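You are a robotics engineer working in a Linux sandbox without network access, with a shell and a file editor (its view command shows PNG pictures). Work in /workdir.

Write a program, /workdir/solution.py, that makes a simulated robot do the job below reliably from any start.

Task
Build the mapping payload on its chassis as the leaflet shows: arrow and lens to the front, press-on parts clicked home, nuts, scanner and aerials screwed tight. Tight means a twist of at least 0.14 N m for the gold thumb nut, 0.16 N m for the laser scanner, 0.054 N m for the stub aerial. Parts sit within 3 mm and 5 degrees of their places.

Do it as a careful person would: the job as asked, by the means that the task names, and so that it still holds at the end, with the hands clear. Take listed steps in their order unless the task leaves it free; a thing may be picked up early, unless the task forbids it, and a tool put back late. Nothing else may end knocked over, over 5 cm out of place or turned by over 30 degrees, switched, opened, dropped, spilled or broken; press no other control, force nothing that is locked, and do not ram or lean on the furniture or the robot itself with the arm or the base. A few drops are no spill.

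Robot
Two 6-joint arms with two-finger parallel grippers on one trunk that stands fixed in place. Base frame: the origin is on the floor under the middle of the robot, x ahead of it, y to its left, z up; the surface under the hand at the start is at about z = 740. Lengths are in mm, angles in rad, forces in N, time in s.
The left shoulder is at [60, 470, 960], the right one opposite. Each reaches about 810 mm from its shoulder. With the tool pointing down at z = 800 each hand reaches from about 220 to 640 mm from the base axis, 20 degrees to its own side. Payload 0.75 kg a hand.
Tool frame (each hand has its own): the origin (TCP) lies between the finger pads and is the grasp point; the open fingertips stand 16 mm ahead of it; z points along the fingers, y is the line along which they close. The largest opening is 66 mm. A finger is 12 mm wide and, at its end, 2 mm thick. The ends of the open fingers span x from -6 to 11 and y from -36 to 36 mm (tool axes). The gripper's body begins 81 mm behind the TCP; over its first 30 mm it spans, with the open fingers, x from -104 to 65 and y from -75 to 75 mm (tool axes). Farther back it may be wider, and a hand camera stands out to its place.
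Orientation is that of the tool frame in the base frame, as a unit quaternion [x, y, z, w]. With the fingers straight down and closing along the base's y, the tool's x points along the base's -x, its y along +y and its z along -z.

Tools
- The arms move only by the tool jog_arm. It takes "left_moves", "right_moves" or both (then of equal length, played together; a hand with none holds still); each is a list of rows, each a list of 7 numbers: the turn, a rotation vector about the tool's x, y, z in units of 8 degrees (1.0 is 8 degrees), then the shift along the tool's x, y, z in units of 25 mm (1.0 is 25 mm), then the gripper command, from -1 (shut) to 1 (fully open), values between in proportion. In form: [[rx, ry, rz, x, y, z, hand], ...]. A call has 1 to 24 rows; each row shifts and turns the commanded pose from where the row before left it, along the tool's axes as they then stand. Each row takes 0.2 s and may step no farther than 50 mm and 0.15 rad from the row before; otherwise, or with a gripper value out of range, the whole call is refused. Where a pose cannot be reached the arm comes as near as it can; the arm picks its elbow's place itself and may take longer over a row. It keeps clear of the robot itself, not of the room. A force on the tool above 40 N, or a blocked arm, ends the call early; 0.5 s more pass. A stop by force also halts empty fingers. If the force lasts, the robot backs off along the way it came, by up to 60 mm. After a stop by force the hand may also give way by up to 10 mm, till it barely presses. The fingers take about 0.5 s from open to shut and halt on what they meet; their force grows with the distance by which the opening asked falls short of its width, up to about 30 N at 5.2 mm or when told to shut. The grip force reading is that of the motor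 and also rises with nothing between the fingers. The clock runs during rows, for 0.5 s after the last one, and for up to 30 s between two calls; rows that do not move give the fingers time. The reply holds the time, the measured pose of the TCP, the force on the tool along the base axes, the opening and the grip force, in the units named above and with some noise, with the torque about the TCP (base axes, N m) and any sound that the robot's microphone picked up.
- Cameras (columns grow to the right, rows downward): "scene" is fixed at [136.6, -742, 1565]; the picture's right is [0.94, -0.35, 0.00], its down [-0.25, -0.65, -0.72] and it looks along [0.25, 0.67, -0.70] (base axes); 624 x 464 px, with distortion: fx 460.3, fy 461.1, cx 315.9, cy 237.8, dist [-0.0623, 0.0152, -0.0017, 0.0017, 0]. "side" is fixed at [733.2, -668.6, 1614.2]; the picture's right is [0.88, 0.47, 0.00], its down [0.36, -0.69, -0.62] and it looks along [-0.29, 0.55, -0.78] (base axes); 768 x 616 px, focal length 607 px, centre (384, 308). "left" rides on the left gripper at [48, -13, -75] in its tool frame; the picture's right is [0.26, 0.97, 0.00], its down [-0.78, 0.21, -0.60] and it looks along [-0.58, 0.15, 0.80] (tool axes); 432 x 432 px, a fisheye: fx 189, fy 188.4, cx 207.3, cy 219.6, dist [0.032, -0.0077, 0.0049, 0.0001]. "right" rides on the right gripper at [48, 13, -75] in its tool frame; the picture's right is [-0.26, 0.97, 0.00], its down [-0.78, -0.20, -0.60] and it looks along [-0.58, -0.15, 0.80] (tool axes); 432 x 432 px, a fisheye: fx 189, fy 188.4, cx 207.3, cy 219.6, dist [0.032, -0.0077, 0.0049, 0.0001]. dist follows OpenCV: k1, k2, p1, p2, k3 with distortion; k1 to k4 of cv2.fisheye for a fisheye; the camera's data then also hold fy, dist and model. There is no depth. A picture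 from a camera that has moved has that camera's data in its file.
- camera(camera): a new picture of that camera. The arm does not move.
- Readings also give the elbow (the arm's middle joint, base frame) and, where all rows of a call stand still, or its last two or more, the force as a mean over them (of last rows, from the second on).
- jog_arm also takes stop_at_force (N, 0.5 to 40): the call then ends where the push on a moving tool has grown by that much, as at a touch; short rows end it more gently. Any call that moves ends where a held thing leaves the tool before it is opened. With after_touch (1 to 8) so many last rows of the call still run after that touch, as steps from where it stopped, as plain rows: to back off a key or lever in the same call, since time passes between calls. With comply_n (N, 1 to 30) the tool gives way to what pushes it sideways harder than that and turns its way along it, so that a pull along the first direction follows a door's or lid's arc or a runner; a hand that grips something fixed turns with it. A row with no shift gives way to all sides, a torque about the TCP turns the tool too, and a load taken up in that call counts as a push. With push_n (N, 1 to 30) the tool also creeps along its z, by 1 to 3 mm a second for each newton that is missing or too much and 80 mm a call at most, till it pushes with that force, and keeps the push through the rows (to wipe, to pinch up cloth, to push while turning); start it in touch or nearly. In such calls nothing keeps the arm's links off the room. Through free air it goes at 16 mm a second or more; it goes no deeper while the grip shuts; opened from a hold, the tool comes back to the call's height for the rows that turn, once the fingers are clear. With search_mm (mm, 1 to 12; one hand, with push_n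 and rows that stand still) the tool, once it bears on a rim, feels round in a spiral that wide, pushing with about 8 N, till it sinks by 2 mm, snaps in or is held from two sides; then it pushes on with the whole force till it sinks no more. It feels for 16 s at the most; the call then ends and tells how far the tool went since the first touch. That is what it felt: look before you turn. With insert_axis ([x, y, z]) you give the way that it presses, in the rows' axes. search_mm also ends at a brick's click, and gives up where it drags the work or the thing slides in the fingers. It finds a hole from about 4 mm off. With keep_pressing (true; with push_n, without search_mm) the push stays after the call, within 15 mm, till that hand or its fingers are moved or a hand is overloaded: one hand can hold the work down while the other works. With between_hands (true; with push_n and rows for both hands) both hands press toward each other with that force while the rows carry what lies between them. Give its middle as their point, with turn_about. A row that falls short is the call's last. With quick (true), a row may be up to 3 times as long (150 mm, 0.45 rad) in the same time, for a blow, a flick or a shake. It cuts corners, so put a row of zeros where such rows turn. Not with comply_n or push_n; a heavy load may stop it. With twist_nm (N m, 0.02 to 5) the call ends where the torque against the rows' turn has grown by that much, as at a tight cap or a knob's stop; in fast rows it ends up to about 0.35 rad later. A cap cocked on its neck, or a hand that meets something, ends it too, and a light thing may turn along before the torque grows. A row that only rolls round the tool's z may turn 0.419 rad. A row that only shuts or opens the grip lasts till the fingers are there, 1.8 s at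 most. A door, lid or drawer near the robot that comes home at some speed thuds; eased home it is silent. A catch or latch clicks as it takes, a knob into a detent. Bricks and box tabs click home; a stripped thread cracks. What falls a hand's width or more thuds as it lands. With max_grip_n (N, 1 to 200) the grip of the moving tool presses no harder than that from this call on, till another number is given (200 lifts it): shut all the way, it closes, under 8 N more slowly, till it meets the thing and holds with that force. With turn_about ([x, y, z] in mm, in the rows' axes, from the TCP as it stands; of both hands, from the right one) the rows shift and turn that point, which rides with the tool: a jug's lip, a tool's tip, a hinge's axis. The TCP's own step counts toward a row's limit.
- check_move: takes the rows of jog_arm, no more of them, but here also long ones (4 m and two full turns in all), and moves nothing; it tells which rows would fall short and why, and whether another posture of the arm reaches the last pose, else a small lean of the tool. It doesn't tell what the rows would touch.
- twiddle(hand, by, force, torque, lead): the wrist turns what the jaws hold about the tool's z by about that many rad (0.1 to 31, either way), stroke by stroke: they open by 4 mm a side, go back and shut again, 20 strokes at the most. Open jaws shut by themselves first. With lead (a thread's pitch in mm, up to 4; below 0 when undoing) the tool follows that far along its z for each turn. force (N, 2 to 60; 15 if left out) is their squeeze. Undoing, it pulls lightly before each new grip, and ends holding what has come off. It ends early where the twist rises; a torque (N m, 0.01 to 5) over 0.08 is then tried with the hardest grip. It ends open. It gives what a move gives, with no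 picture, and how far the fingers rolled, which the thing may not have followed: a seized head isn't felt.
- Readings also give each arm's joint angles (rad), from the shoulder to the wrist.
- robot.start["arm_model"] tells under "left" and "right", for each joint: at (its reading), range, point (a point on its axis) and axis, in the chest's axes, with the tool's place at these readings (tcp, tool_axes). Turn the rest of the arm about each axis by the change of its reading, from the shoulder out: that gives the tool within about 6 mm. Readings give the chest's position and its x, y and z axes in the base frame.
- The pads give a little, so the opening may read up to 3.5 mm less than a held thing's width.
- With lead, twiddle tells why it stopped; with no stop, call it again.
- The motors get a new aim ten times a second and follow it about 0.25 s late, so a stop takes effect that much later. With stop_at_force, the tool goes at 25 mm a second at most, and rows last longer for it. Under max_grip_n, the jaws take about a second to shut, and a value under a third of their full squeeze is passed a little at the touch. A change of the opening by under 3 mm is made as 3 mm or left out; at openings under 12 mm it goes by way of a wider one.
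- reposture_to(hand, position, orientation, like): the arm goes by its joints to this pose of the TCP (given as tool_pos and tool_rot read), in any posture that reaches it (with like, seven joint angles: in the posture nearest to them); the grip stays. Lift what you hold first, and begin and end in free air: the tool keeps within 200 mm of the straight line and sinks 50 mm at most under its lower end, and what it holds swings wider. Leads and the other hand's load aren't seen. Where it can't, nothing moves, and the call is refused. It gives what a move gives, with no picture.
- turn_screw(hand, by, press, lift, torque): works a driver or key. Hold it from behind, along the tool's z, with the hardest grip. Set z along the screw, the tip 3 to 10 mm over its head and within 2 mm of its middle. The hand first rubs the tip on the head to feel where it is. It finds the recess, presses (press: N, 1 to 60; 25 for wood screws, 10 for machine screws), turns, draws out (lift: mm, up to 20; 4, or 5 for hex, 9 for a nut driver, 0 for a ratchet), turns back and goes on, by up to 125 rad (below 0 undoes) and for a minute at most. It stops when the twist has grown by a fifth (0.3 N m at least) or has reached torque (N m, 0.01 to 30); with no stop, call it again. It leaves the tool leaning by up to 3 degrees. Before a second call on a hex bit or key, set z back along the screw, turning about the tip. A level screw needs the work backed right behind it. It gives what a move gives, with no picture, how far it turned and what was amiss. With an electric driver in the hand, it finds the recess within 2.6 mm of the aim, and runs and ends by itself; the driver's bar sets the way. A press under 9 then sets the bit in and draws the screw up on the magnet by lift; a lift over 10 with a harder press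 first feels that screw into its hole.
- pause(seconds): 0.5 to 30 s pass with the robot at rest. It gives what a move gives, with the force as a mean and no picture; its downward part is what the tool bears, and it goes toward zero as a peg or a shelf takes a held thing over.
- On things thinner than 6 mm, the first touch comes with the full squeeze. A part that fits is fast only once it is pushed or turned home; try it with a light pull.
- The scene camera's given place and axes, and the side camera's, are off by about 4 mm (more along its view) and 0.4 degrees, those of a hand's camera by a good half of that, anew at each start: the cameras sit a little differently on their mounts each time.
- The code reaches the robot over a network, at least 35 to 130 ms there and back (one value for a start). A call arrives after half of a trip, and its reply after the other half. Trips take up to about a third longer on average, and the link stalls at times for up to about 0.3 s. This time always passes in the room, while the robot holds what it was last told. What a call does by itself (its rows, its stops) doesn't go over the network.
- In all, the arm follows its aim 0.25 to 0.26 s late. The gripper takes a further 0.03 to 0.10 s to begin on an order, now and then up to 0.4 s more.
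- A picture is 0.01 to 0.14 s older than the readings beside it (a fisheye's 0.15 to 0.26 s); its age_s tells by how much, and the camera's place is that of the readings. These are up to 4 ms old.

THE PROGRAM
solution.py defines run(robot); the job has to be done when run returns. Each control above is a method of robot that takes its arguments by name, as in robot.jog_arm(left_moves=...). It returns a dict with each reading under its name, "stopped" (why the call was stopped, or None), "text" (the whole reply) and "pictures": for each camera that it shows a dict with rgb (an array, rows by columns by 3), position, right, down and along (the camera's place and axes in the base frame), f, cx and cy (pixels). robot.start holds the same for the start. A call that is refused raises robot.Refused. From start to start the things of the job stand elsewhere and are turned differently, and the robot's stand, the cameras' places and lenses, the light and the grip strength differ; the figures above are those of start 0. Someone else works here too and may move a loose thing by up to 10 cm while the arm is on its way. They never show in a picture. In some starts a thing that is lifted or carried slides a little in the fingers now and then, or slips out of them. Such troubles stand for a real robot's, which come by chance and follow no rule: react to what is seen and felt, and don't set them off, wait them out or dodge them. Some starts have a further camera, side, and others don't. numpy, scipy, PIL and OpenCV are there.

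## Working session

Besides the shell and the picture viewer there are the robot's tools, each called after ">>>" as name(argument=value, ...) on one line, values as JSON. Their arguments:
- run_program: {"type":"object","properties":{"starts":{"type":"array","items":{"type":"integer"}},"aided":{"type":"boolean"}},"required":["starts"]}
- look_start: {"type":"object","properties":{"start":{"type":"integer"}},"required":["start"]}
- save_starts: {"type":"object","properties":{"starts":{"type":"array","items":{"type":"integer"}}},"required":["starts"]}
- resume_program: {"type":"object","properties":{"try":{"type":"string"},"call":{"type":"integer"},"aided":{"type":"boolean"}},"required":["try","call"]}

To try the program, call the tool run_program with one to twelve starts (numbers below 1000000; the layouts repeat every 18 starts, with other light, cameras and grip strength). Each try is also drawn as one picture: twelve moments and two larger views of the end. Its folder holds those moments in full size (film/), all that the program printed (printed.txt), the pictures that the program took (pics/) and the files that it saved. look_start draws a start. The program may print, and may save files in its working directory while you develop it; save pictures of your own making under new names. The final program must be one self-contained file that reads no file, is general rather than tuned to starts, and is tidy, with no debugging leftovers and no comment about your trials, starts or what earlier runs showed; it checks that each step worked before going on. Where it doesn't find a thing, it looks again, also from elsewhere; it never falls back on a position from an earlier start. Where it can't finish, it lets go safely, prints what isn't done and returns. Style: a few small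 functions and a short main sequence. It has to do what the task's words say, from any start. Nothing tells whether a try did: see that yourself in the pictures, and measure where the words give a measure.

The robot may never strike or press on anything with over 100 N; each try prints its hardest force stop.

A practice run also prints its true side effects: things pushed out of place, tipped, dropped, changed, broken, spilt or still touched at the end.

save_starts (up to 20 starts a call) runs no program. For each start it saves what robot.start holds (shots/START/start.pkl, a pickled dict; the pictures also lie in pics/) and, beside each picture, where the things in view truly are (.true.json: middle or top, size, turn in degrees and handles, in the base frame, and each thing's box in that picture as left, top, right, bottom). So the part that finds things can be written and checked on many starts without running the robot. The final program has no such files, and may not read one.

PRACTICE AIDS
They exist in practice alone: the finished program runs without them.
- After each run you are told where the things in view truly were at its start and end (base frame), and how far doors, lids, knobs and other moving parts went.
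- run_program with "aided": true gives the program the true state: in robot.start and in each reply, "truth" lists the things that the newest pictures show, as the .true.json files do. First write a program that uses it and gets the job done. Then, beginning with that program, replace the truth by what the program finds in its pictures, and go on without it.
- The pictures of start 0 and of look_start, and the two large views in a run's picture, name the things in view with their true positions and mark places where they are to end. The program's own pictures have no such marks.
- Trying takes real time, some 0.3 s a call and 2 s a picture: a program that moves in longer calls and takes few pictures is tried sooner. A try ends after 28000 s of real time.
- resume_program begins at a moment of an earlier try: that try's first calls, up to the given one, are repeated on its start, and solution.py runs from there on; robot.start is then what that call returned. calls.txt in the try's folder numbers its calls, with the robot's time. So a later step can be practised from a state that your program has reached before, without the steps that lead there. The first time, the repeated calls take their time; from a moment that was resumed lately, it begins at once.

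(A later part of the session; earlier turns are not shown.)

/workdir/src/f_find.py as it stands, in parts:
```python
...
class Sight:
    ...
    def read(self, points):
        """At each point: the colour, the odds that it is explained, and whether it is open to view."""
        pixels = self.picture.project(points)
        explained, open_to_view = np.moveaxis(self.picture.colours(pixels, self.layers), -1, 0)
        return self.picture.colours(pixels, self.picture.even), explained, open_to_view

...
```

```bash
cd /workdir && cat src/g_plan.py
```

```text
# ----------------------------------------------------------------------------
# Planning: which arm takes a part, by which grip, and by way of which spots
# ----------------------------------------------------------------------------

Grip = collections.namedtuple("Grip", "pose width cost")
Hold = collections.namedtuple("Hold", "hand grip part stroke", defaults=[0])
Leg = collections.namedtuple("Leg", "cost take put last")
DOWN = turn("y", 180)
REGRIP = 3.0
DRAWN_IN = collections.defaultdict(float, damper=2.0)  # How far the closing fingers draw a soft part in.


def grips(spot, width, azimuths, floor=None, inset=4.5, most=55, cost=0.0):
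    """Grips on a spot of a part, closing along y turned by each azimuth, leaning by up to most degrees.

    The fingertips go inset beyond the spot or, given a floor, down to that height on the part."""
    out = []
    for azimuth, lean in itertools.product(azimuths, range(-most, most + 1, 5)):
        sine, cosine = abs(np.sin(np.radians(lean))), np.cos(np.radians(lean))
        depth = inset if floor is None else (spot[2] - floor - 5 * sine) / cosine
        out.append(Grip(shift(*spot) @ turn("z", azimuth) @ turn("y", lean) @ DOWN @ shift(*(depth * UP - TIP)), width, cost))
    return out


ALONG_X, ALONG_Y, ALL_ROUND = (90, 270), (0, 180), range(0, 360, 10)
GRIPS = {
    "damper": [g._replace(cost=3.0 * (g.pose[2, 0] > -0.3)) for g in grips((0, 0, 8), 16, [0], inset=5.5, most=135)],
    "deck": [g for y in (0, 15, -15, 30, -30) for g in grips((0, y, 2.5), 58, ALONG_X, floor=0.5, cost=abs(y) / 30)],
    "board": [g for y in (0, 18, -18, 25, -25) for g in grips((0, y, 4), 45, ALONG_X, floor=1.0, cost=abs(y) / 30)],
    "heat sink": grips((0, 0, 10), 42, ALONG_X + ALONG_Y, floor=4),
    "fan": grips((0, 0, 6), 40, [0], floor=1.5),
    "motion sensor": grips((0, 0, 13), 22, ALONG_X, floor=7) + grips((0, 0, 13), 20, ALONG_Y, floor=7),
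    "camera": grips((0, 0, 20), 22, ALONG_Y, floor=13) + grips((-8.2, 0, 18), 40.4, ALONG_X, most=135, cost=0.3),
    "bridge": [g for y in (0, 15, -15, 30, -30) for g in grips((0, y, 44), 48, ALONG_X, inset=4, cost=abs(y) / 30)],
    "nut": grips((0, 0, 9), 20, [0], floor=4.5),
    "scanner": grips((0, 0, 45), 56, [0], inset=5),
    "marker": grips((0, 0, 12), 18, [0]),
    "drive": [g for x, z in ((-1.5, 28), (-1.5, 35), (1.5, 32)) for g in grips((x, 0, z), 34, ALONG_Y, inset=4, most=135, cost=0.3 * (x > 0))]
    + grips((0, 0, 35), 12, ALONG_X),
    "aerial": [g for z, width in ((32, 13.5), (48, 10), (58, 9.4), (68, 8.8)) for g in grips((0, 0, z), width, [0], most=60, cost=(z - 32) / 14)]
    + grips((0, 0, 28), 13.5, [0], inset=2.8, most=60, cost=3),
}


def rough_grips(thing):
    """Grips from any side that are good enough to bring a part to a better spot."""
    if thing.kind == "deck":
        return [g for y in DECK_STUDS for azimuth in ALL_ROUND
                for g in grips((0, y, 28), 4.6, [azimuth], inset=12, most=55 if thing.pose[2, 2] > 0.7 else 100,
                               cost=3 * np.sin(np.radians(azimuth)) ** 2)]
    if thing.kind == "bridge" and thing.pose[2, 2] > 0.25:
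        return grips((0, 0, 50), 9.4, ALL_ROUND, floor=46.5)
    if thing.kind == "bridge" and thing.pose[2, 2] < -0.25:
        return [g for y in DECK_STUDS for g in grips((0, y, 15), 14.3, ALONG_Y, most=175)]
    out, azimuths = [], np.array(ALL_ROUND) + heading(thing.pose[:3, np.abs(thing.pose[2, :3]).argmin()])
    outlines = np.array([carry(turn("z", -azimuth) @ thing.pose, thing.shape.points) for azimuth in azimuths])
    widths = np.ptp(outlines[..., 1], axis=1)
    askew = widths - np.min([np.roll(widths, k) for k in range(-4, 5)], axis=0)
    for azimuth, low, high, excess in zip(azimuths, outlines.min(1), outlines.max(1), askew):
        floors = {low[2] + 1.5: 0, high[2] - 7: 0.4, high[2] - 5: 1.5}
        if thing.kind in ("damper", "marker"):
            for inset, cost in ((6, 0), (3, 14), (0, 34), (-2, 60)):
                out += grips(carry(turn("z", azimuth), (low + high) / 2), high[1] - low[1], [azimuth], inset=inset, cost=cost + excess / 4)
            continue
        for floor, offset in itertools.product(floors, (0, 0.2, -0.2)) if high[1] - low[1] < 57 else ():
            spot = np.r_[(low + high)[:2] / 2, floor + 3] + [offset * (high[0] - low[0]), 0, 0]
            out += grips(carry(turn("z", azimuth), spot), high[1] - low[1], [azimuth], floor, cost=3 * abs(offset) + floors[floor] + excess / 4)
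    return [grip._replace(pose=inverse(thing.pose) @ grip.pose) for grip in out]


def variants(kind):
    period = SYMMETRY.get(kind, 360) or 15
    return np.array([turn("z", angle) for angle in range(0, 360, period)])


class Field:
    """A shape's distances on a grid, to look many points up at once."""

    def __init__(self, shape, step):
        self.low, self.step = (shape.low - 12).astype(np.float32), step
        xs, ys, zs = (np.arange(a, b + 12, step) for a, b in zip(self.low, shape.high))
        plane = np.stack(np.meshgrid(0, ys, zs, indexing="ij"), -1).reshape(-1, 3)
        self.values = np.array([shape.distance(plane + [x, 0, 0]).reshape(len(ys), -1) for x in xs], np.float32)

    def __call__(self, points):
        cells = ((points - self.low) / self.step + 0.5).astype(np.int16).clip(0, np.array(self.values.shape, np.int16) - 1)
        return self.values[cells[..., 0], cells[..., 1], cells[..., 2]]


@functools.lru_cache(None)
def hand_fields():
    solids = hand_shape("right", 0).solids
    return Field(Shape(solids[0:4:2]), 1.0), Field(Shape(solids[4:]), 3.0)


def room(side, tools, gaps, points):
    """How near the hand comes to any of the points, for each tool pose and opening."""
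    finger, body = hand_fields()
    found = np.full(len(tools), 12.0)
    for first in range(0, len(tools) * (len(points) > 0), 64):
        some = slice(first, first + 64)
        local = (points - tools[some, None, :3, 3]).astype(np.float32) @ tools[some, :3, :3].astype(np.float32)
        local[..., 1] *= 1 if side == "right" else -1
        found[some] = body(local).min(1) - 3
        local[..., 1] = np.abs(local[..., 1]) - gaps[some, None] / 2
        found[some] = np.minimum(found[some], finger(local).min(1))
    return found


def corners(side, tools, gaps):
    """The corners of a hand for each tool pose and opening, and which of them are on the fingers."""
    shut, ajar = hand_shape(side, 0).points, hand_shape(side, 1).points
    return (shut + gaps[:, None, None] * (ajar - shut)) @ tools[:, :3, :3].swapaxes(1, 2) + tools[:, None, :3, 3], shut[:, 2] > -60


def above_table(side, tools, gaps):
    """How far the fingertips stay above the table, and the rest of the hand off the table and the robot's body."""
    points, fingers = corners(side, tools, gaps)
    x, _, z = np.moveaxis(points, -1, 0)
    off_body = np.maximum(x - 195, z - 850 - 300 * (np.abs(tools[:, 1, 3:]) > 330))
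    return z[:, fingers].min(1) - TABLE_Z, np.minimum(np.where(fingers, np.inf, z - TABLE_Z), off_body + 3).min(1)


def headroom(side, tools, gaps, relief):
    """How far the corners of a hand stay above the broad faces of a relief."""
    points, fingers = corners(side, tools, gaps)
    return (points[..., 2] - relief(points) - 3 * ~fingers).min(1)


def relief_of(world, near, but):
    """Looks up the tops of what stands about a spot, less 2 mm all round."""
    scene = [(thing.shape, thing.pose) for thing in world.known if thing is not but and not thing.holder]
    tops = from_above(scene, near + lattice(200, 161))[0].reshape(161, 161)
    tops = np.pad(cv2.erode(np.where(tops > TABLE_Z, tops, 0), np.ones((3, 3))), 1)
    return lambda points: tops[tuple(np.moveaxis(((points - near)[..., :2] / 2.5 + 81.5).astype(int).clip(0, 162), -1, 0))]


def obstacles(world, near, but, reach=230):
    """Points on all that stands about a spot, the nearest closest together."""
    points = np.vstack([carry(t.pose, t.shape.skin) for t in world.known if t is not but and not t.holder])
    away = norm((points - near)[:, :2])
    points, away = points[away < reach], away[away < reach]
    cells = np.c_[away < 55, (points / np.where(away < 55, 2.0, 6.0)[:, None]).round()]
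    return points[np.unique(cells, axis=0, return_index=True)[1]]


def strain(hand, tools, caution):
    """The cost of tool poses to the arm: infinite out of reach, high at a limit, when stretched or when leaning far."""
    joints = solve(hand.side, tools) - hand.errors[OFFSETS]
    lean, spare = np.arccos(np.clip(-tools[..., 2, 2], -1, 1)), leeway(joints).clip(-1)
    straight = 9 * np.exp((LOWEST[2] - joints[..., 2]) / 0.09)
    return np.where(spare > -0.05, 0.6 * lean ** 2 + 1.2 * np.exp(-spare / caution) + straight + (4 - 100 * spare) * (spare < 0), np.inf)


def clear_of(some, points, slack, least):
    """Those of some grips that keep clear of points on the part itself."""
    poses, widths, _ = (np.array(column) for column in zip(*some))
    return list(itertools.compress(some, np.minimum(*(room(side, poses, widths + slack, points) for side in SHOULDER)) > least))


@functools.lru_cache(None)
def firm_grips(kind):
    return clear_of(GRIPS[kind], SHAPES[kind].skin, 6, 1)


class Station:
    """A pose of a part, with the cost of holding it there for each arm and grip; after setbacks, other grips get a chance."""

    caution = 0.15

    def __init__(self, world, thing, pose, slack=14, rough=None):
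        self.world, self.thing, self.pose, self.checked = world, thing, pose, False
        self.grips = rough or firm_grips(thing.kind)
        self.parts = pose[None] if rough else pose @ variants(thing.kind)
        poses, widths, costs = (np.array(column) for column in zip(*self.grips))
        self.tools = (self.parts[:, None] @ poses).reshape(-1, 4, 4)
        self.gaps = np.tile(np.minimum(widths + slack, 66), len(self.parts))
        self.each = np.full((2, len(self.tools)), np.inf)
        for each, hand in zip(self.each, world.hands):
            free = np.flatnonzero((self.tools[:, 2, 2] < -0.4) & (norm(self.tools[:, :3, 3] - HAND * self.tools[:, :3, 2] - SHOULDER[hand.side]) < 606))
            if len(free):
                tips, body = above_table(hand.side, self.tools[free], self.gaps[free])
                near = np.where((tips > 0.2 - DRAWN_IN[thing.kind] / 2) & (body > 3), np.exp(-(body.clip(3) - 3) / 5), np.inf)
                each[free] = strain(hand, self.tools[free], self.caution) + near + costs[free % len(costs)] / 2
        self.each += 0.5 * thing.setbacks * world.whims.random(self.each.shape)

    @property
    def cost(self):
        return self.each.reshape(2, len(self.parts), -1).min(1)

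    def check(self):
        """Adds what it costs to come near other things."""
        middle = carry(self.pose, self.thing.shape.centre)
        points, relief = obstacles(self.world, middle, self.thing), relief_of(self.world, middle, self.thing)
        for costs, hand in zip(self.each, self.world.hands):
            free = np.isfinite(costs)
            poses = hand.side, self.tools[free], self.gaps[free]
            left = np.minimum(room(*poses, points), headroom(*poses, relief))
            costs[free] += np.where(left > -1.2, 3 * np.exp(-left / 2.5) + 8 * (left < 0.4), np.inf)
        self.checked = True
        return self

    def hold(self, arm, grip):
        variant = self.each[arm].reshape(len(self.parts), -1)[:, grip].argmin()
        return Hold(self.world.hands[arm], self.grips[grip], self.parts[variant])


class Turning(Station):
    """The seat of a threaded part: a grip is the better there, the longer the clockwise stroke that it allows."""

    caution = 0.3

    def check(self):
        each = super().check().each.reshape(2, len(self.parts), -1)
        joints = np.array([solve(side, self.tools) for side in SHOULDER]).reshape(*each.shape, 6)
        steps = np.abs(joints - np.roll(joints, 1, axis=1))
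        each += np.where(steps.max(-1) < 0.75, steps @ [8, 8, 4, 3, 3, 0], np.inf)
        strokes = np.arange(2, 17)
        worst = np.maximum.accumulate([np.roll(each, k, axis=1) for k in range(17)])[strokes]
        totals = worst + 16 / strokes[:, None, None, None]
        self.each, self.strokes = totals.min(0).reshape(2, -1), 15 * strokes[totals.argmin(0)]
        return self

    def hold(self, arm, grip):
        variant = self.each[arm].reshape(len(self.parts), -1)[:, grip].argmin()
        return super().hold(arm, grip)._replace(stroke=self.strokes[arm, variant, grip])


def on_table(world, points, margin):
    low, high = world.table
    return ((points[..., :2] > np.add(low, margin)) & (points[..., :2] < np.subtract(high, margin))).all(-1)


def free_spots(world, thing):
    """A few open spots of the table: good for the left arm, for the right one, and for both."""
    spots = np.array(list(itertools.product(range(240, 601, 20), range(-440, 441, 20))), float)
    spots = spots[on_table(world, spots, 25 + thing.shape.radius / 2)]
    points = obstacles(world, np.zeros(3), thing, np.inf)
    tree = cKDTree(points[:, :2])
    size = np.sort(thing.shape.high - thing.shape.low)[1] / 2
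    opening = np.minimum(tree.query(spots)[0] - size, 110)
    misses = [np.abs(norm(spots - shoulder[:2]) - 450) for shoulder in SHOULDER.values()]
    chosen = []
    for miss in (np.maximum(*misses), *misses):
        score = np.where(opening > 18, opening - 0.7 * miss, -np.inf)
        for _ in range(3):
            for spot in chosen:
                score[norm(spots - spot) < 55] = -np.inf
            if np.isfinite(score.max()):
                chosen.append(spots[score.argmax()])
    return chosen, points


def rests(world, thing, tilted=None):
    """Poses on open spots of the table, where the part can be put down: upright or as it lies, or else tilted as given."""
    spots, points = free_spots(world, thing)
    ways = [turn("z", yaw) for yaw in range(0, SYMMETRY.get(thing.kind, 360) or 1, 30)] if tilted is None else []
    if tilted is not None or thing.pose[2, 2] < 0.7:
        pose = thing.pose if tilted is None else tilted
        lying = shift(*-carry(pose, thing.shape.centre)[:2], -carry(pose, thing.shape.points)[:, 2].min()) @ pose
        ways += [turn("z", yaw) @ lying for yaw in range(0, 360, 30)]
    poses = [shift(*spot, TABLE_Z) @ way for spot, way in itertools.product(spots, ways)]
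    low, high = thing.shape.low - 14, thing.shape.high + 14
    return [pose for pose in poses for local in [carry(inverse(pose), points)]
            if not ((local > low) & (local < high)).all(1).any() and on_table(world, carry(pose, thing.shape.points), 12).all()]


def lowest(costs):
    return np.unravel_index(costs.argmin(), costs.shape)


def onward(stations, goal):
    """For each station: the cost from there to the goal, with a further regrip at most, and the stations that this leans on."""
    costs = np.array([station.cost for station in stations])
    direct = (costs + goal.cost).min((1, 2))
    second = costs + direct[:, None, None] + REGRIP
    by_second = (costs + second.min(0)).reshape(len(costs), -1)
    helpers = second.argmin(0).ravel()[by_second.argmin(1)]
    leaning = [[station, stations[k]] if far < near else [station] for station, k, far, near in zip(stations, helpers, by_second.min(1), direct)]
    return np.minimum(direct, by_second.min(1)), leaning


def first_leg(start, puts, stations, goal, limit):
    """The cheapest way to take the part and put it on one of the stations, if it costs less than limit in all."""
    while True:
        costs, leaning = onward(stations, goal)
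        totals = start.cost + np.array([put.cost for put in puts]) + costs[:, None, None] + REGRIP
        index, arm, grip = lowest(totals)
        unchecked = [station for station in [puts[index], *leaning[index]] if not station.checked]
        if totals.min() >= limit:
            return None
        if not unchecked:
            return Leg(totals.min(), start.hold(arm, grip), puts[index].hold(arm, grip), False)
        unchecked[0].check()


def plan(world, thing, goal, direct=True):
    """The first leg of the cheapest way of a part to its seat; unless it may be direct, that leg ends on the table."""
    start = Station(world, thing, thing.pose).check()
    best = lowest(start.cost + goal.cost)
    leg = Leg((start.cost + goal.cost)[best] if direct else np.inf, start.hold(*best), goal.hold(*best), True)
    stations = [Station(world, thing, pose) for pose in rests(world, thing)] if leg.cost > REGRIP + goal.cost.min() + 0.5 else []
    if stations:
        leg = first_leg(start, stations, stations, goal, leg.cost) or leg
    rough = rough_grips(thing) if stations and start.cost.min() > 2.5 else []
    if rough:
        costs = Station(world, thing, thing.pose, 9, rough).check().cost.min(0)
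        rough = [rough[k] for k in np.argsort(costs)[:12]]
        alike = [s for s in stations if s.pose[2, :3] @ thing.pose[2, :3] > 0.85]
        puts = [Station(world, thing, s.pose, 12, rough) for s in stations]
        for put, station in zip(puts, stations):
            put.each += 1.5 if station in alike else np.inf
        leg = first_leg(Station(world, thing, thing.pose, 9, rough).check(), puts, stations, goal, leg.cost) or leg
    return leg


def righting(world, thing):
    """A leg that turns a fallen part as far towards upright as one grip allows; let go there, it may tip the rest of the way."""
    start, offers = Station(world, thing, thing.pose, 9, rough_grips(thing)).check(), []
    tools = np.array([shift(450) @ turn("y", lean) @ DOWN for lean in np.arange(-60, 61, 2.5)])
    for k in np.flatnonzero(np.isfinite(start.cost.min(0))):
        parts = tools @ inverse(start.grips[k].pose)
        tools[:, 2, 3] += TABLE_Z - (parts[:, 2, :3] @ thing.shape.points.T + parts[:, 2, 3:]).min(1)
        tips, body = above_table("left", tools, np.full(len(tools), min(start.grips[k].width + 12, 66)))
        tilts, heights = np.arccos(parts[:, 2, 2].clip(-1, 1)), (parts[:, 2, :3] @ (thing.shape.balance - thing.shape.points).T).max(1)
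        tipping_back = (np.gradient(heights) * np.gradient(tilts) < 0) & (tilts > 0.06)
        tilts = np.where((tips > 0.5) & (body > 7), tilts + tipping_back, np.inf)
        offers.append((start.cost[:, k] + 6 * tilts.min() + 3 * (tilts.min() > 0.06), k, parts[tilts.argmin()]))
    leg = Leg(np.inf, None, None, False)
    for costs, k, tilted in sorted(offers, key=lambda offer: offer[0].min())[:10]:
        puts = sorted((Station(world, thing, pose, 12, [start.grips[k]]) for pose in rests(world, thing, tilted)),
                      key=lambda put: (costs + put.cost[:, 0]).min())
        for put, arm in itertools.product([put.check() for put in puts[:2]], range(2)):
            if costs[arm] + put.cost[arm, 0] < leg.cost:
                leg = Leg(costs[arm] + put.cost[arm, 0], start.hold(arm, k), put.hold(arm, 0), False)
    return leg


def poking(world, thing, over):
    """A part with the ways to set the lowest corner of the shut fingertips on its top, over a given point."""
    spot = np.r_[over[:2], from_above([(thing.shape, thing.pose)], over[None] + 0.1)[0]]
    tips = [Grip(inverse(thing.pose) @ shift(*spot) @ turn("z", azimuth) @ turn("y", lean) @ DOWN @ shift(*-TIP + [corner, 0, 0]), 0, 0)
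            for azimuth in ALL_ROUND for lean in range(-60, 61, 5) for corner in [np.clip(lean / 3, -4.6, 4.6)]]
    higher = thing.shape.skin[carry(thing.pose, thing.shape.skin)[:, 2] > spot[2] + 1]
    return Station(world, thing, thing.pose, 0, clear_of(tips, higher, 0, 2.5) or tips).check()


def dragging(world, thing):
    """The best way to draw a low part over the table: its cost, the hold and the shift. Round parts follow badly."""
    start, offers = poking(world, thing, thing.centre), [(np.inf, None, None)]
    arm, grip = lowest(start.cost)
    hold, points = start.hold(arm, grip), obstacles(world, thing.centre, thing)
    for step in ring(60, 12) if thing.centre[2] < TABLE_Z + 18 and np.isfinite(start.cost.min()) else ():
        poses = [shift(*share * step) @ thing.pose for share in (0.2, 0.45, 0.7, 1)]
        if all(thing.shape.distance(carry(inverse(pose), points)).min() > -1 and on_table(world, pose[:3, 3], 20) for pose in poses):
            cost = max(Station(world, thing, pose, 0, [hold.grip]).check().cost[arm, 0] for pose in poses)
            cost += min(Station(world, thing, poses[-1]).check().cost.min(), 25) + 30 * (SYMMETRY.get(thing.kind) == 0)
            offers.append((cost + 0.02 * abs(norm((poses[-1][:3, 3] - SHOULDER[hold.hand.side])[:2]) - 450), hold, np.r_[step, 0]))
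    return min(offers, key=lambda offer: offer[0])
```

```bash
cd /workdir && cat src/i_handle.py; cat r6.py
```

```text
# ----------------------------------------------------------------------------
# Taking parts up, setting them down and pressing them home
# ----------------------------------------------------------------------------

LOOSE_FITS = ("deck", "heat sink", "motion sensor", "bridge")
CLICKING = ("damper", "board", "fan", "camera", "drive", "marker")


def grasp(world, thing, hold, slack=14):
    """Shuts the fingers on a part."""
    hand, drawn_in = hold.hand, DRAWN_IN[thing.kind]
    grip = hold.grip._replace(pose=hold.grip.pose @ shift(z=-drawn_in))
    park(world, other(world, hand))
    thing.place = thing.place @ min(variants(thing.kind), key=lambda v: norm(difference(thing.pose @ v, hold.part)[3:]))
    hand.opening = min(grip.width + slack, 66)
    clear = carry(thing.pose, thing.shape.points)[:, 2].max() - carry(thing.pose @ grip.pose, TIP)[2]
    travel(world, hand, shift(z=clear + 22) @ thing.pose @ grip.pose)
    if look(world, hand, thing)[0] < 0.3:
        raise Setback(f"the {thing.kind} is not where it was")
    glide(hand, shift(z=12) @ thing.pose @ grip.pose)
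    look(world, hand, thing)
    glide(hand, thing.pose @ grip.pose)
    if not settle(hand, thing.pose @ grip.pose, 1.3, 1.0):
        raise Setback(f"the fingers do not get round the {thing.kind}")
    look(world, hand, thing)
    note(world, "at", thing.kind, hand.side, "miss", carry(hand.pose, TIP) - carry(thing.pose @ grip.pose, TIP))
    hand.grip(0)
    if not 0.55 * grip.width - 2 < hand.gap < grip.width + 8:
        raise Setback(f"the fingers missed the {thing.kind}")
    centred = inverse(hand.pose) @ thing.pose
    centred[1:3, 3] -= carry(centred @ grip.pose, TIP)[1], drawn_in
    world.reset(thing, hand.pose @ centred, spread(0.3, 0.3, 1, 1), hand)
    world.loosen(thing, max(drawn_in, 0.8), 4)
    hand.load = thing


def way_out(world, thing):
    """The shortest level shift that gets a part out from under the plate of the chassis."""
    points = carry(inverse(world.chassis.pose) @ thing.pose, thing.shape.skin)
    points = points[points[:, 2] < PLATE_Z - 3, :2]
    shifts = (far * np.array(way) for far in range(0, 90, 5) for way in ((1, 0), (-1, 0), (0, 1), (0, -1)))
    return next((step for step in shifts if not (np.abs(points + step) < (74, 128)).all(1).any()), np.zeros(2))


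def draw_out(world, hand, thing):
    """Slides a held part out from under the plate; as it may swivel in the fingers, step by step."""
    pose = shift(z=3) @ hand.pose
    for _ in range(10):
        aside = way_out(world, thing)
        if not aside.any():
            return
        pose = shift(*13 * unit(aside)) @ pose
        glide(hand, pose, free=False)
        look(world, hand, thing)
        note(world, "drawn", aside, truly(world, thing))
    raise Setback(f"the {thing.kind} is caught under the chassis")


def take(world, thing, hold):
    """Grips a part and lifts it."""
    hand = hold.hand
    grasp(world, thing, hold)
    draw_out(world, hand, thing)
    glide(hand, shift(z=30) @ hand.pose)
    quality = look(world, hand, thing)[0]
    note(world, "held", quality, difference(inverse(hold.grip.pose), thing.place) * DEG, "gap", hand.gap, "of", hold.grip.width)
    if quality < 0.18 or norm(carry(thing.place @ hold.grip.pose, TIP) - TIP) > 5.5:
        raise Setback(f"the {thing.kind} lies askew in the fingers")


def bent(hand, point, force):
    """How far the joints give when the tool pushes straight down on a point."""
    return jacobian(hand.side, hand.true_joints, point)[2] * -force / 1000 / STIFFNESS


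def bear(hand, point, force, rest=3):
    """Pushes straight down on a point, from where the joints were last led."""
    aim = hand.aimed(hand.goal, hand.way) + bent(hand, point, force)
    hand.send([(hand.aim + aim) / 2] * (rest > 0) + [aim] * max(rest, 1))


def relax(hand):
    """Takes the push off, and leaves the tool where it is."""
    hand.goal, hand.way = hand.joints.copy(), np.zeros(6)
    hand.send(np.linspace(hand.aim, hand.aimed(hand.goal, hand.way), 3)[1:])


def let_go(world, hand, slack=8):
    """Opens the fingers and lifts them off what they held."""
    relax(hand)
    if hand.load:
        world.reset(hand.load, hand.load.pose, spread(1.5, 1.5, 2, 3))
    hand.load = None
    hand.grip(hand.gap + 2 + slack)
    glide(hand, shift(z=30) @ hand.pose)


def set_down(world, thing, hold):
    """Puts the held part on the table."""
    hand = hold.hand
    travel(world, hand, shift(z=20) @ hold.part @ inverse(thing.place))
    look(world, hand, thing)
    glide(hand, shift(z=6) @ hold.part @ inverse(thing.place))
    glide(hand, shift(z=-1) @ hold.part @ inverse(thing.place), free=False)
    bear(hand, thing.centre, 1.5)
    note(world, "set down", difference(hold.part, thing.pose) * DEG)
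    where = thing.pose[:2, 3] - hold.part[:2, 3]
    let_go(world, hand, 12)
    world.reset(thing, shift(*where) @ hold.part, spread(2.5, 0.2, 0.3, 8))
    quality = look(world, hand, thing)[0]
    note(world, "lies", quality, truly(world, thing))
    if quality < 0.4:
        raise Setback(f"the {thing.kind} did not stay as it was put")


def put_aside(world, hand):
    """Puts the held part on an open spot of the table, by whatever grip it is held."""
    thing, arm = hand.load, world.hands.index(hand)
    grip = [Grip(inverse(thing.place), hand.gap, 0)]
    stations = sorted((Station(world, thing, pose, 12, grip) for pose in rests(world, thing)), key=lambda station: station.cost[arm, 0])
    station = min((station.check() for station in stations[:12]), key=lambda station: station.cost[arm, 0], default=None)
    if station and np.isfinite(station.cost[arm, 0]):
        return set_down(world, thing, station.hold(arm, 0))
    spot = min(free_spots(world, thing)[0], key=lambda spot: abs(norm(spot - SHOULDER[hand.side][:2]) - 380))
    pose = shift(*spot, TABLE_Z) @ turn("z", heading(spot - SHOULDER[hand.side][:2])) @ DOWN @ thing.place
    bottom = min(carry(pose, thing.shape.points)[:, 2].min(), TABLE_Z - TIP[2] - 1)
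    return set_down(world, thing, Hold(hand, None, shift(z=TABLE_Z - bottom) @ pose))


def touch(world, thing, hold):
    """Sets the shut fingertips on a part."""
    hand, grip = hold.hand, hold.grip
    park(world, other(world, hand))
    travel(world, hand, shift(z=85) @ thing.pose @ grip.pose)
    hand.grip(0)
    glide(hand, shift(z=20) @ thing.pose @ grip.pose)
    look(world, hand, thing)
    glide(hand, shift(z=3) @ thing.pose @ grip.pose)
    settle(hand, shift(z=3) @ thing.pose @ grip.pose, 1.2, 2.0)
    glide(hand, shift(z=-1) @ thing.pose @ grip.pose, rest=0, free=False)


def drag(world, thing, hold, way):
    """Draws a part over the table, with the shut fingertips on its top."""
    hand = hold.hand
    touch(world, thing, hold)
    start, push = thing.pose @ hold.grip.pose, bent(hand, thing.centre, 6)
    bear(hand, thing.centre, 6)
    hand.lead([hand.joints_for(shift(*share * way) @ start) for share in eased(20)], 1, push)
    relax(hand)
    glide(hand, shift(z=35) @ hand.pose)
    thing.place = shift(*way * bool(SYMMETRY.get(thing.kind, 360))) @ thing.place
    locate(world, thing)


def next_leg(world, thing, goal, direct=True):
    """The next leg of a part's way; if it lies badly for the fingers, it is first dragged to a better spot."""
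    for drags in (3, 2, 1, 0):
        leg = plan(world, thing, goal, direct)
        if not np.isfinite(leg.cost) and thing.pose[2, 2] < 0.9:
            leg = righting(world, thing)
        worth = leg.cost - goal.cost.min() - 6 + thing.setbacks
        cost, hold, way = dragging(world, thing) if drags and worth > 8 else (np.inf, None, None)
        note(world, "DRAG?", thing.kind, leg.cost, worth, cost, way) if hold else None
        if not cost < worth:
            return leg
        drag(world, thing, hold, way)


def bring(world, thing, goal):
    """Takes a part up by a grip that suits its seat, putting it down to grip it anew if need be."""
    for _ in range(5):
        leg = next_leg(world, thing, goal)
        if not np.isfinite(leg.cost):
            break
        note(world, "PLAN", thing.kind, leg.cost, leg.take.hand.side, leg.last, (leg.take.part @ leg.take.grip.pose)[:3, 2], (leg.put.part @ leg.put.grip.pose)[:3, 2], leg.put.part[:3, 3], leg.put.part[2, 2])
        take(world, thing, leg.take)
        if leg.last:
            return leg.put
        set_down(world, thing, leg.put)
    raise Setback(f"there is no way to grip the {thing.kind}")


class Fitting:
    """A held part on its way into its seat on a base. Offsets count outward from the arm, across, and up."""

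    def __init__(self, world, thing, base, seat, rim):
        self.world, self.thing, self.base, self.seat, self.hand = world, thing, base, seat, thing.holder
        self.rim, self.top = rim, rim - 0.8
        self.axes = turn("z", heading((base.pose @ seat)[:3, 3] - SHOULDER[self.hand.side]))[:3, :3]

    def tool(self, *offset):
        return shift(*self.axes @ offset) @ self.base.pose @ self.seat @ inverse(self.thing.place)

    @property
    def offset(self):
        return (self.thing.pose - self.base.pose @ self.seat)[:3, 3] @ self.axes

    @property
    def snapped(self):
        return self.world.clicks > 0

    def look(self):
        """Looks at the part and at what it goes on; tells how well the part is seen."""
        qualities = look(self.world, self.hand, *dict.fromkeys([self.world.chassis, self.base, self.thing]))
        note(self.world, "look", *qualities, self.offset, truly(self.world, self.thing))
        return qualities[-1]

    def lean_on(self, force, *offset, rest=1):
        """Leads the part to an offset while it bears down."""
        goal = self.hand.joints_for(self.tool(*offset))
        self.hand.way = np.where(np.abs(goal - self.hand.goal) > 3e-4, np.sign(goal - self.hand.goal), self.hand.way)
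        self.hand.way[1], self.hand.goal = 1, goal
        bear(self.hand, self.thing.pose[:3, 3], force, rest)

    def land(self, *spot):
        """Sets the part on the rim, anew if it comes down wide of the spot; returns the offset it was aimed at."""
        aim = np.array(spot)
        for left in (2, 1, 0):
            glide(self.hand, self.tool(aim[0] - 0.5, aim[1], self.rim + 3))
            aim[1] -= np.clip(self.offset[1] - spot[1], -1, 1) / 2
            glide(self.hand, self.tool(*aim, self.rim - 2), rest=0, free=False)
            self.lean_on(3, *aim, min(self.offset[2], self.rim - 1))
            miss = self.offset[:2] - spot
            note(self.world, "land", miss, self.offset[2] - self.rim)
            if not left or self.snapped or (miss[0] > -1.5 and (abs(miss[1]) < 1.5 or self.offset[2] < self.rim - 1.5)):
                return aim
            aim -= 0.6 * miss.clip(-3, 3)

    def sweep(self, lane, reach):
        """Sets the part on the rim short of the opening and slides it outward; tells whether it went in."""
        rim, (first, lane) = self.rim, self.land(-reach - 0.5, lane)
        track = [self.offset]  # dev
        for ahead in first + np.arange(1, 2 * reach + 4.5):
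            self.top = max(self.top, self.offset[2])
            blocked = self.offset[0] < ahead - 4.5 and self.offset[2] < rim - 0.5
            if self.snapped or blocked or self.offset[2] < min(self.top - 2.2, rim) or self.offset[0] > reach:
                break
            self.lean_on(3, ahead, lane, self.offset[2], rest=0)
            track.append(self.offset)  # dev
        note(self.world, "sweep", lane, " ".join("(%.1f %.1f %.1f)" % tuple(t) for t in track), self.snapped, blocked)
        return self.snapped or blocked or self.offset[2] < min(self.top - 2.2, rim)

    def sink(self):
        """Follows the part down as far as it goes under a light push; tells whether it is seen to be in."""
        hand = self.hand
        while self.offset[2] > 2.5 and norm(self.offset[:2]) < 6 and not self.snapped:
            height = self.offset[2]
            glide(hand, self.tool(*self.offset[:2], max(height - 8, 1)), rest=0, free=False)
            bear(hand, self.thing.pose[:3, 3], 3)
            note(self.world, "sink", self.offset, hand.force)
            if self.offset[2] > height - 1:
                break
        hand.goal = hand.joints.copy()
        self.look()
        return self.snapped or (norm(self.offset[:2]) < 4.5 and self.offset[2] < min(self.rim + 0.5, 10))

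    def jiggle(self):
        """Moves a loose-fitting part about under a light push till all its pins are in; tells whether they are."""
        for spot in [self.offset[:2], (0, 0), (1.5, 0), (0, 1.5), (-1.5, 0), (0, -1.5), (3, 0), (0, 3), (-3, 0), (0, -3), (0, 0)]:
            self.lean_on(5, *spot, max(self.offset[2] - 1.5, 0))
            note(self.world, "jiggle", self.offset, self.hand.force)
            if self.offset[2] < 1.5:
                break
        return self.offset[2] < 2.2

    def enter(self):
        """Comes near in stages, looking at the part and its base, and feels for the opening lane by lane."""
        travel(self.world, self.hand, self.tool(-6, 0, self.rim + 25))
        self.look()
        lanes = np.array([(0, 3), (1.8, 3), (-1.8, 3), (0.6, 4.5), (-0.6, 4.5), (3.4, 4), (-3.4, 4)])
        for lane, reach in lanes * (0.7 if self.thing.kind == "marker" else 1):
            glide(self.hand, self.tool(-reach - 3, lane, self.rim + 9))
            self.look()
            if self.sweep(lane, reach) and self.sink() and (self.thing.kind not in LOOSE_FITS or self.jiggle()):
                return
            glide(self.hand, self.tool(*self.offset[:2], self.rim + 12), rest=0, free=False)
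            if self.thing.kind in THREADS and self.offset[2] < self.rim - 1 and self.sink():
                return
        raise Setback(f"the {self.thing.kind} does not go in")


def force_home(world, hand, point, most, clicks, give=9.0):
    """Pushes down on a point harder and harder, till the count of clicks is reached or the tool slides off."""
    start = hand.pose
    for force in range(6, most + 1, 3):
        if world.clicks >= clicks or hand.stopped or norm(hand.force) > 33 or norm((hand.pose - start)[:3, 3]) > give:
            break
        bear(hand, point, force)
        note(world, "push", force, difference(start, hand.pose)[:3], hand.force, world.clicks, (hand.stopped or "")[:60])


def push_on(world, thing, most, clicks):
    """Presses on the middle of a part with the shut fingertips, if they can get at it."""
    station = poking(world, thing, thing.pose[:3, 3])
    if np.isfinite(station.cost.min()):
        hold = station.hold(*lowest(station.cost))
        touch(world, thing, hold)
        force_home(world, hold.hand, carry(hold.hand.pose, TIP), most, clicks)
        relax(hold.hand)
        glide(hold.hand, shift(z=25) @ hold.hand.pose)
from sv2 import *
def lean(T): return np.degrees(np.arccos(-T[2,2]))
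def chain(w,x,step):
    g=(Turning if step.kind in THREADS else Station)(w,x,w.chassis.pose@seat_on_chassis(step.kind) if step.kind!='damper' else w.chassis.pose@step.seat,8).check()
    for _ in range(5):
        t=time.time(); leg=plan(w,x,g); how='plan'
        if not np.isfinite(leg.cost) and x.pose[2,2]<0.9: leg=righting(w,x); how='right'
        if not np.isfinite(leg.cost): print('  none',time.time()-t); return
        print('  %s %.1f %s lean %.0f>%.0f tilt %.0f>%.0f at %s gripcost %.0f %.1fs'%(how,leg.cost,leg.take.hand.side,lean(leg.take.part@leg.take.grip.pose),lean(leg.put.part@leg.put.grip.pose),180-lean(x.pose),180-lean(leg.put.part),leg.put.part[:3,3],leg.take.grip.cost,time.time()-t))
        if leg.last: return
        x.place=leg.put.part
if __name__=='__main__':
    w,ex=load(R(),'runs/046_start213/ck_stock.pkl'); b=[t for t in w.things if t.kind=='bridge'][0]
    for yaw in (-17,163,60,110):
        b.place=shift(392,-268,740)@turn('z',yaw)@attitudes('bridge')[1]; print('bridge',yaw); chain(w,b,JOB[10])
    w,ex=load(R(),'runs/047_start212/ck_stock.pkl'); x=[t for t in w.things if t.kind=='damper'][0]; print(x.pose)
    chain(w,x,JOB[3])
```

```bash
cd /workdir && python3 ends.py 045
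```

```text
Traceback (most recent call last):
  File "/workdir/ends.py", line 9, in <module>
    ys,xs=np.nonzero((f[...,0]>220)&(f[...,1]<60)&(f[...,2]>220)); cx,cy=(np.percentile(xs,2)+np.percentile(xs,98))/2,(np.percentile(ys,2)+np.percentile(ys,98))/2
                                                                          ~~~~~~~~~~~~~^^^^^^
IndexError: index 0 is out of bounds for axis 0 with size 0
```

```bash
cd /workdir && cat ends.py; ls runs/045_start204 runs/045_start204/film | head -40; ls runs | tail -20
```

```text
"""python3 ends.py 044 [a b]: tiles the end view (film) and the program's last hand pictures of each try"""
import glob,sys,os,numpy as np
from PIL import Image,ImageDraw
runs=sorted(glob.glob('/workdir/runs/%s_*'%sys.argv[1]),key=lambda s:int(s.split('start')[-1].split('_')[0]))
if len(sys.argv)>2: runs=runs[int(sys.argv[2]):int(sys.argv[3])]
W=330; out=Image.new('RGB',(W*6,W*((len(runs)+2)//3)))
for i,r in enumerate(runs):
    f=np.array(Image.open(r+'/film.png').convert('RGB')).astype(int)[600:,:640]
    ys,xs=np.nonzero((f[...,0]>220)&(f[...,1]<60)&(f[...,2]>220)); cx,cy=(np.percentile(xs,2)+np.percentile(xs,98))/2,(np.percentile(ys,2)+np.percentile(ys,98))/2
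    last=Image.open(sorted(glob.glob(r+'/film/*'))[-1]).convert('RGB'); h=66
    a=last.crop((int(cx-h),int(cy-h),int(cx+h),int(cy+h))).resize((W,W),Image.LANCZOS)
    ps=sorted([p for p in glob.glob(r+'/pics/*.png') if 'left' in p or 'right' in p],key=lambda s:int(os.path.basename(s).split('_')[0]))
    b=Image.open(ps[-1]).convert('RGB').resize((W,W),Image.LANCZOS)
    ImageDraw.Draw(a).text((4,4),os.path.basename(r),fill='yellow')
    out.paste(a,(i%3*2*W,i//3*W)); out.paste(b,((i%3*2+1)*W,i//3*W))
out.save('/workdir/v/ends.png')
runs/045_start204:
calls.txt
film
film.png
pics
printed.txt
solution.py

runs/045_start204/film:
00_0s.png
01_51s.png
02_120s.png
03_220s.png
04_342s.png
05_532s.png
06_809s.png
07_1001s.png
08_1238s.png
09_1528s.png
10_1979s.png
11_2415s.png
044_start94
044_start95
044_start96
044_start97
044_start98
044_start99
045_start204
045_start207
045_start208
045_start210
045_start211
045_start212
045_start213
045_start214
045_start215
045_start216
045_start217
045_start219
046_start213
047_start212
```

View /workdir/runs/045_start204/film.png

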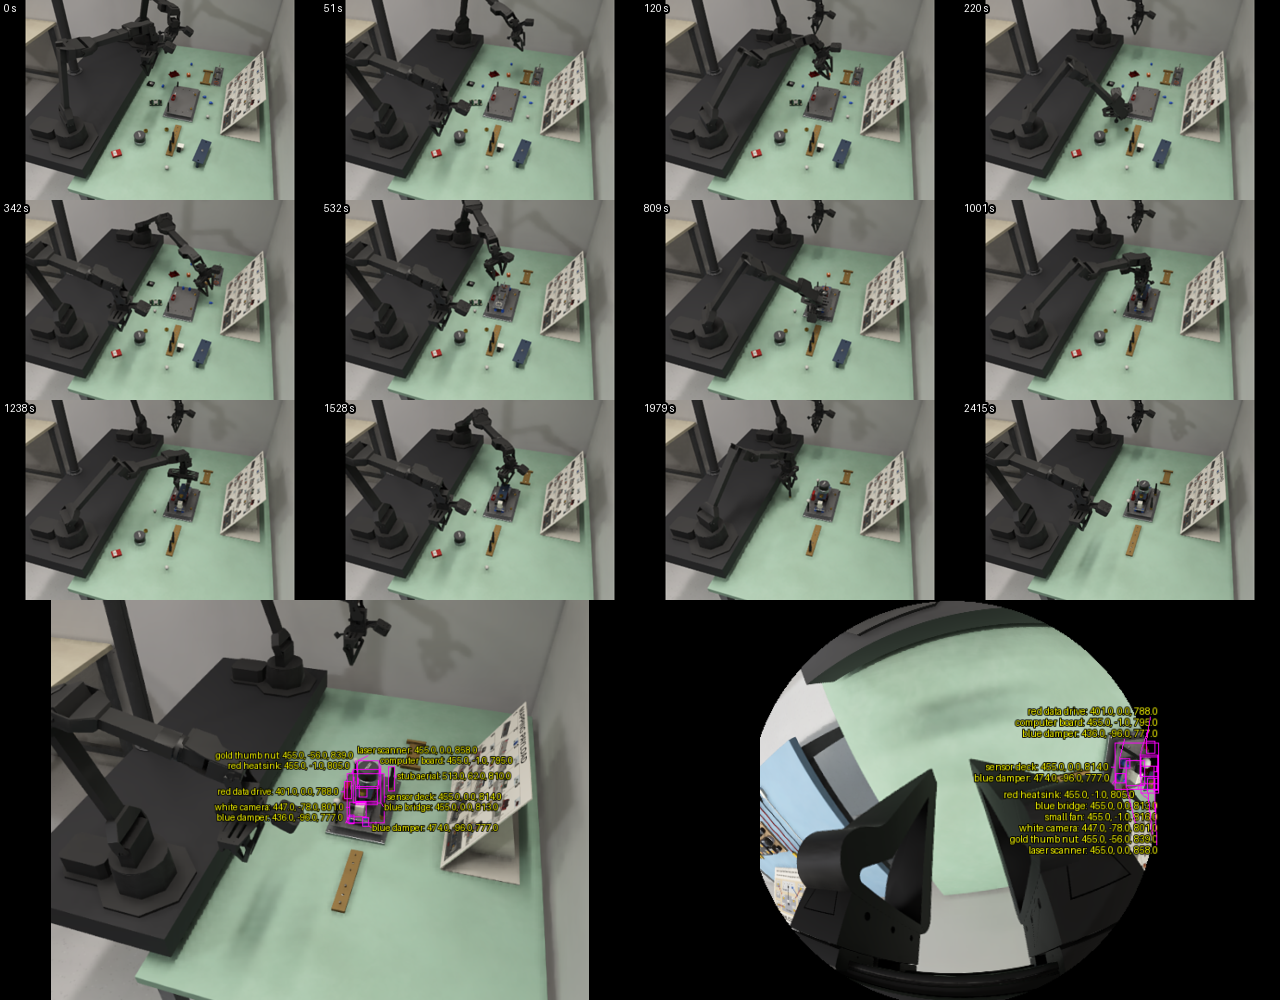

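```bash
cd /workdir && python3 - <<'E'
s=open('ends.py').read()
s=s.replace("; cx,cy=(np.percentile","\n    if not len(xs): xs,ys=np.array([370]),np.array([190]); print('no marks',r)\n    cx,cy=(np.percentile")
open('ends.py','w').write(s)
E
python3 ends.py 045
```

```text
no marks /workdir/runs/045_start214
```

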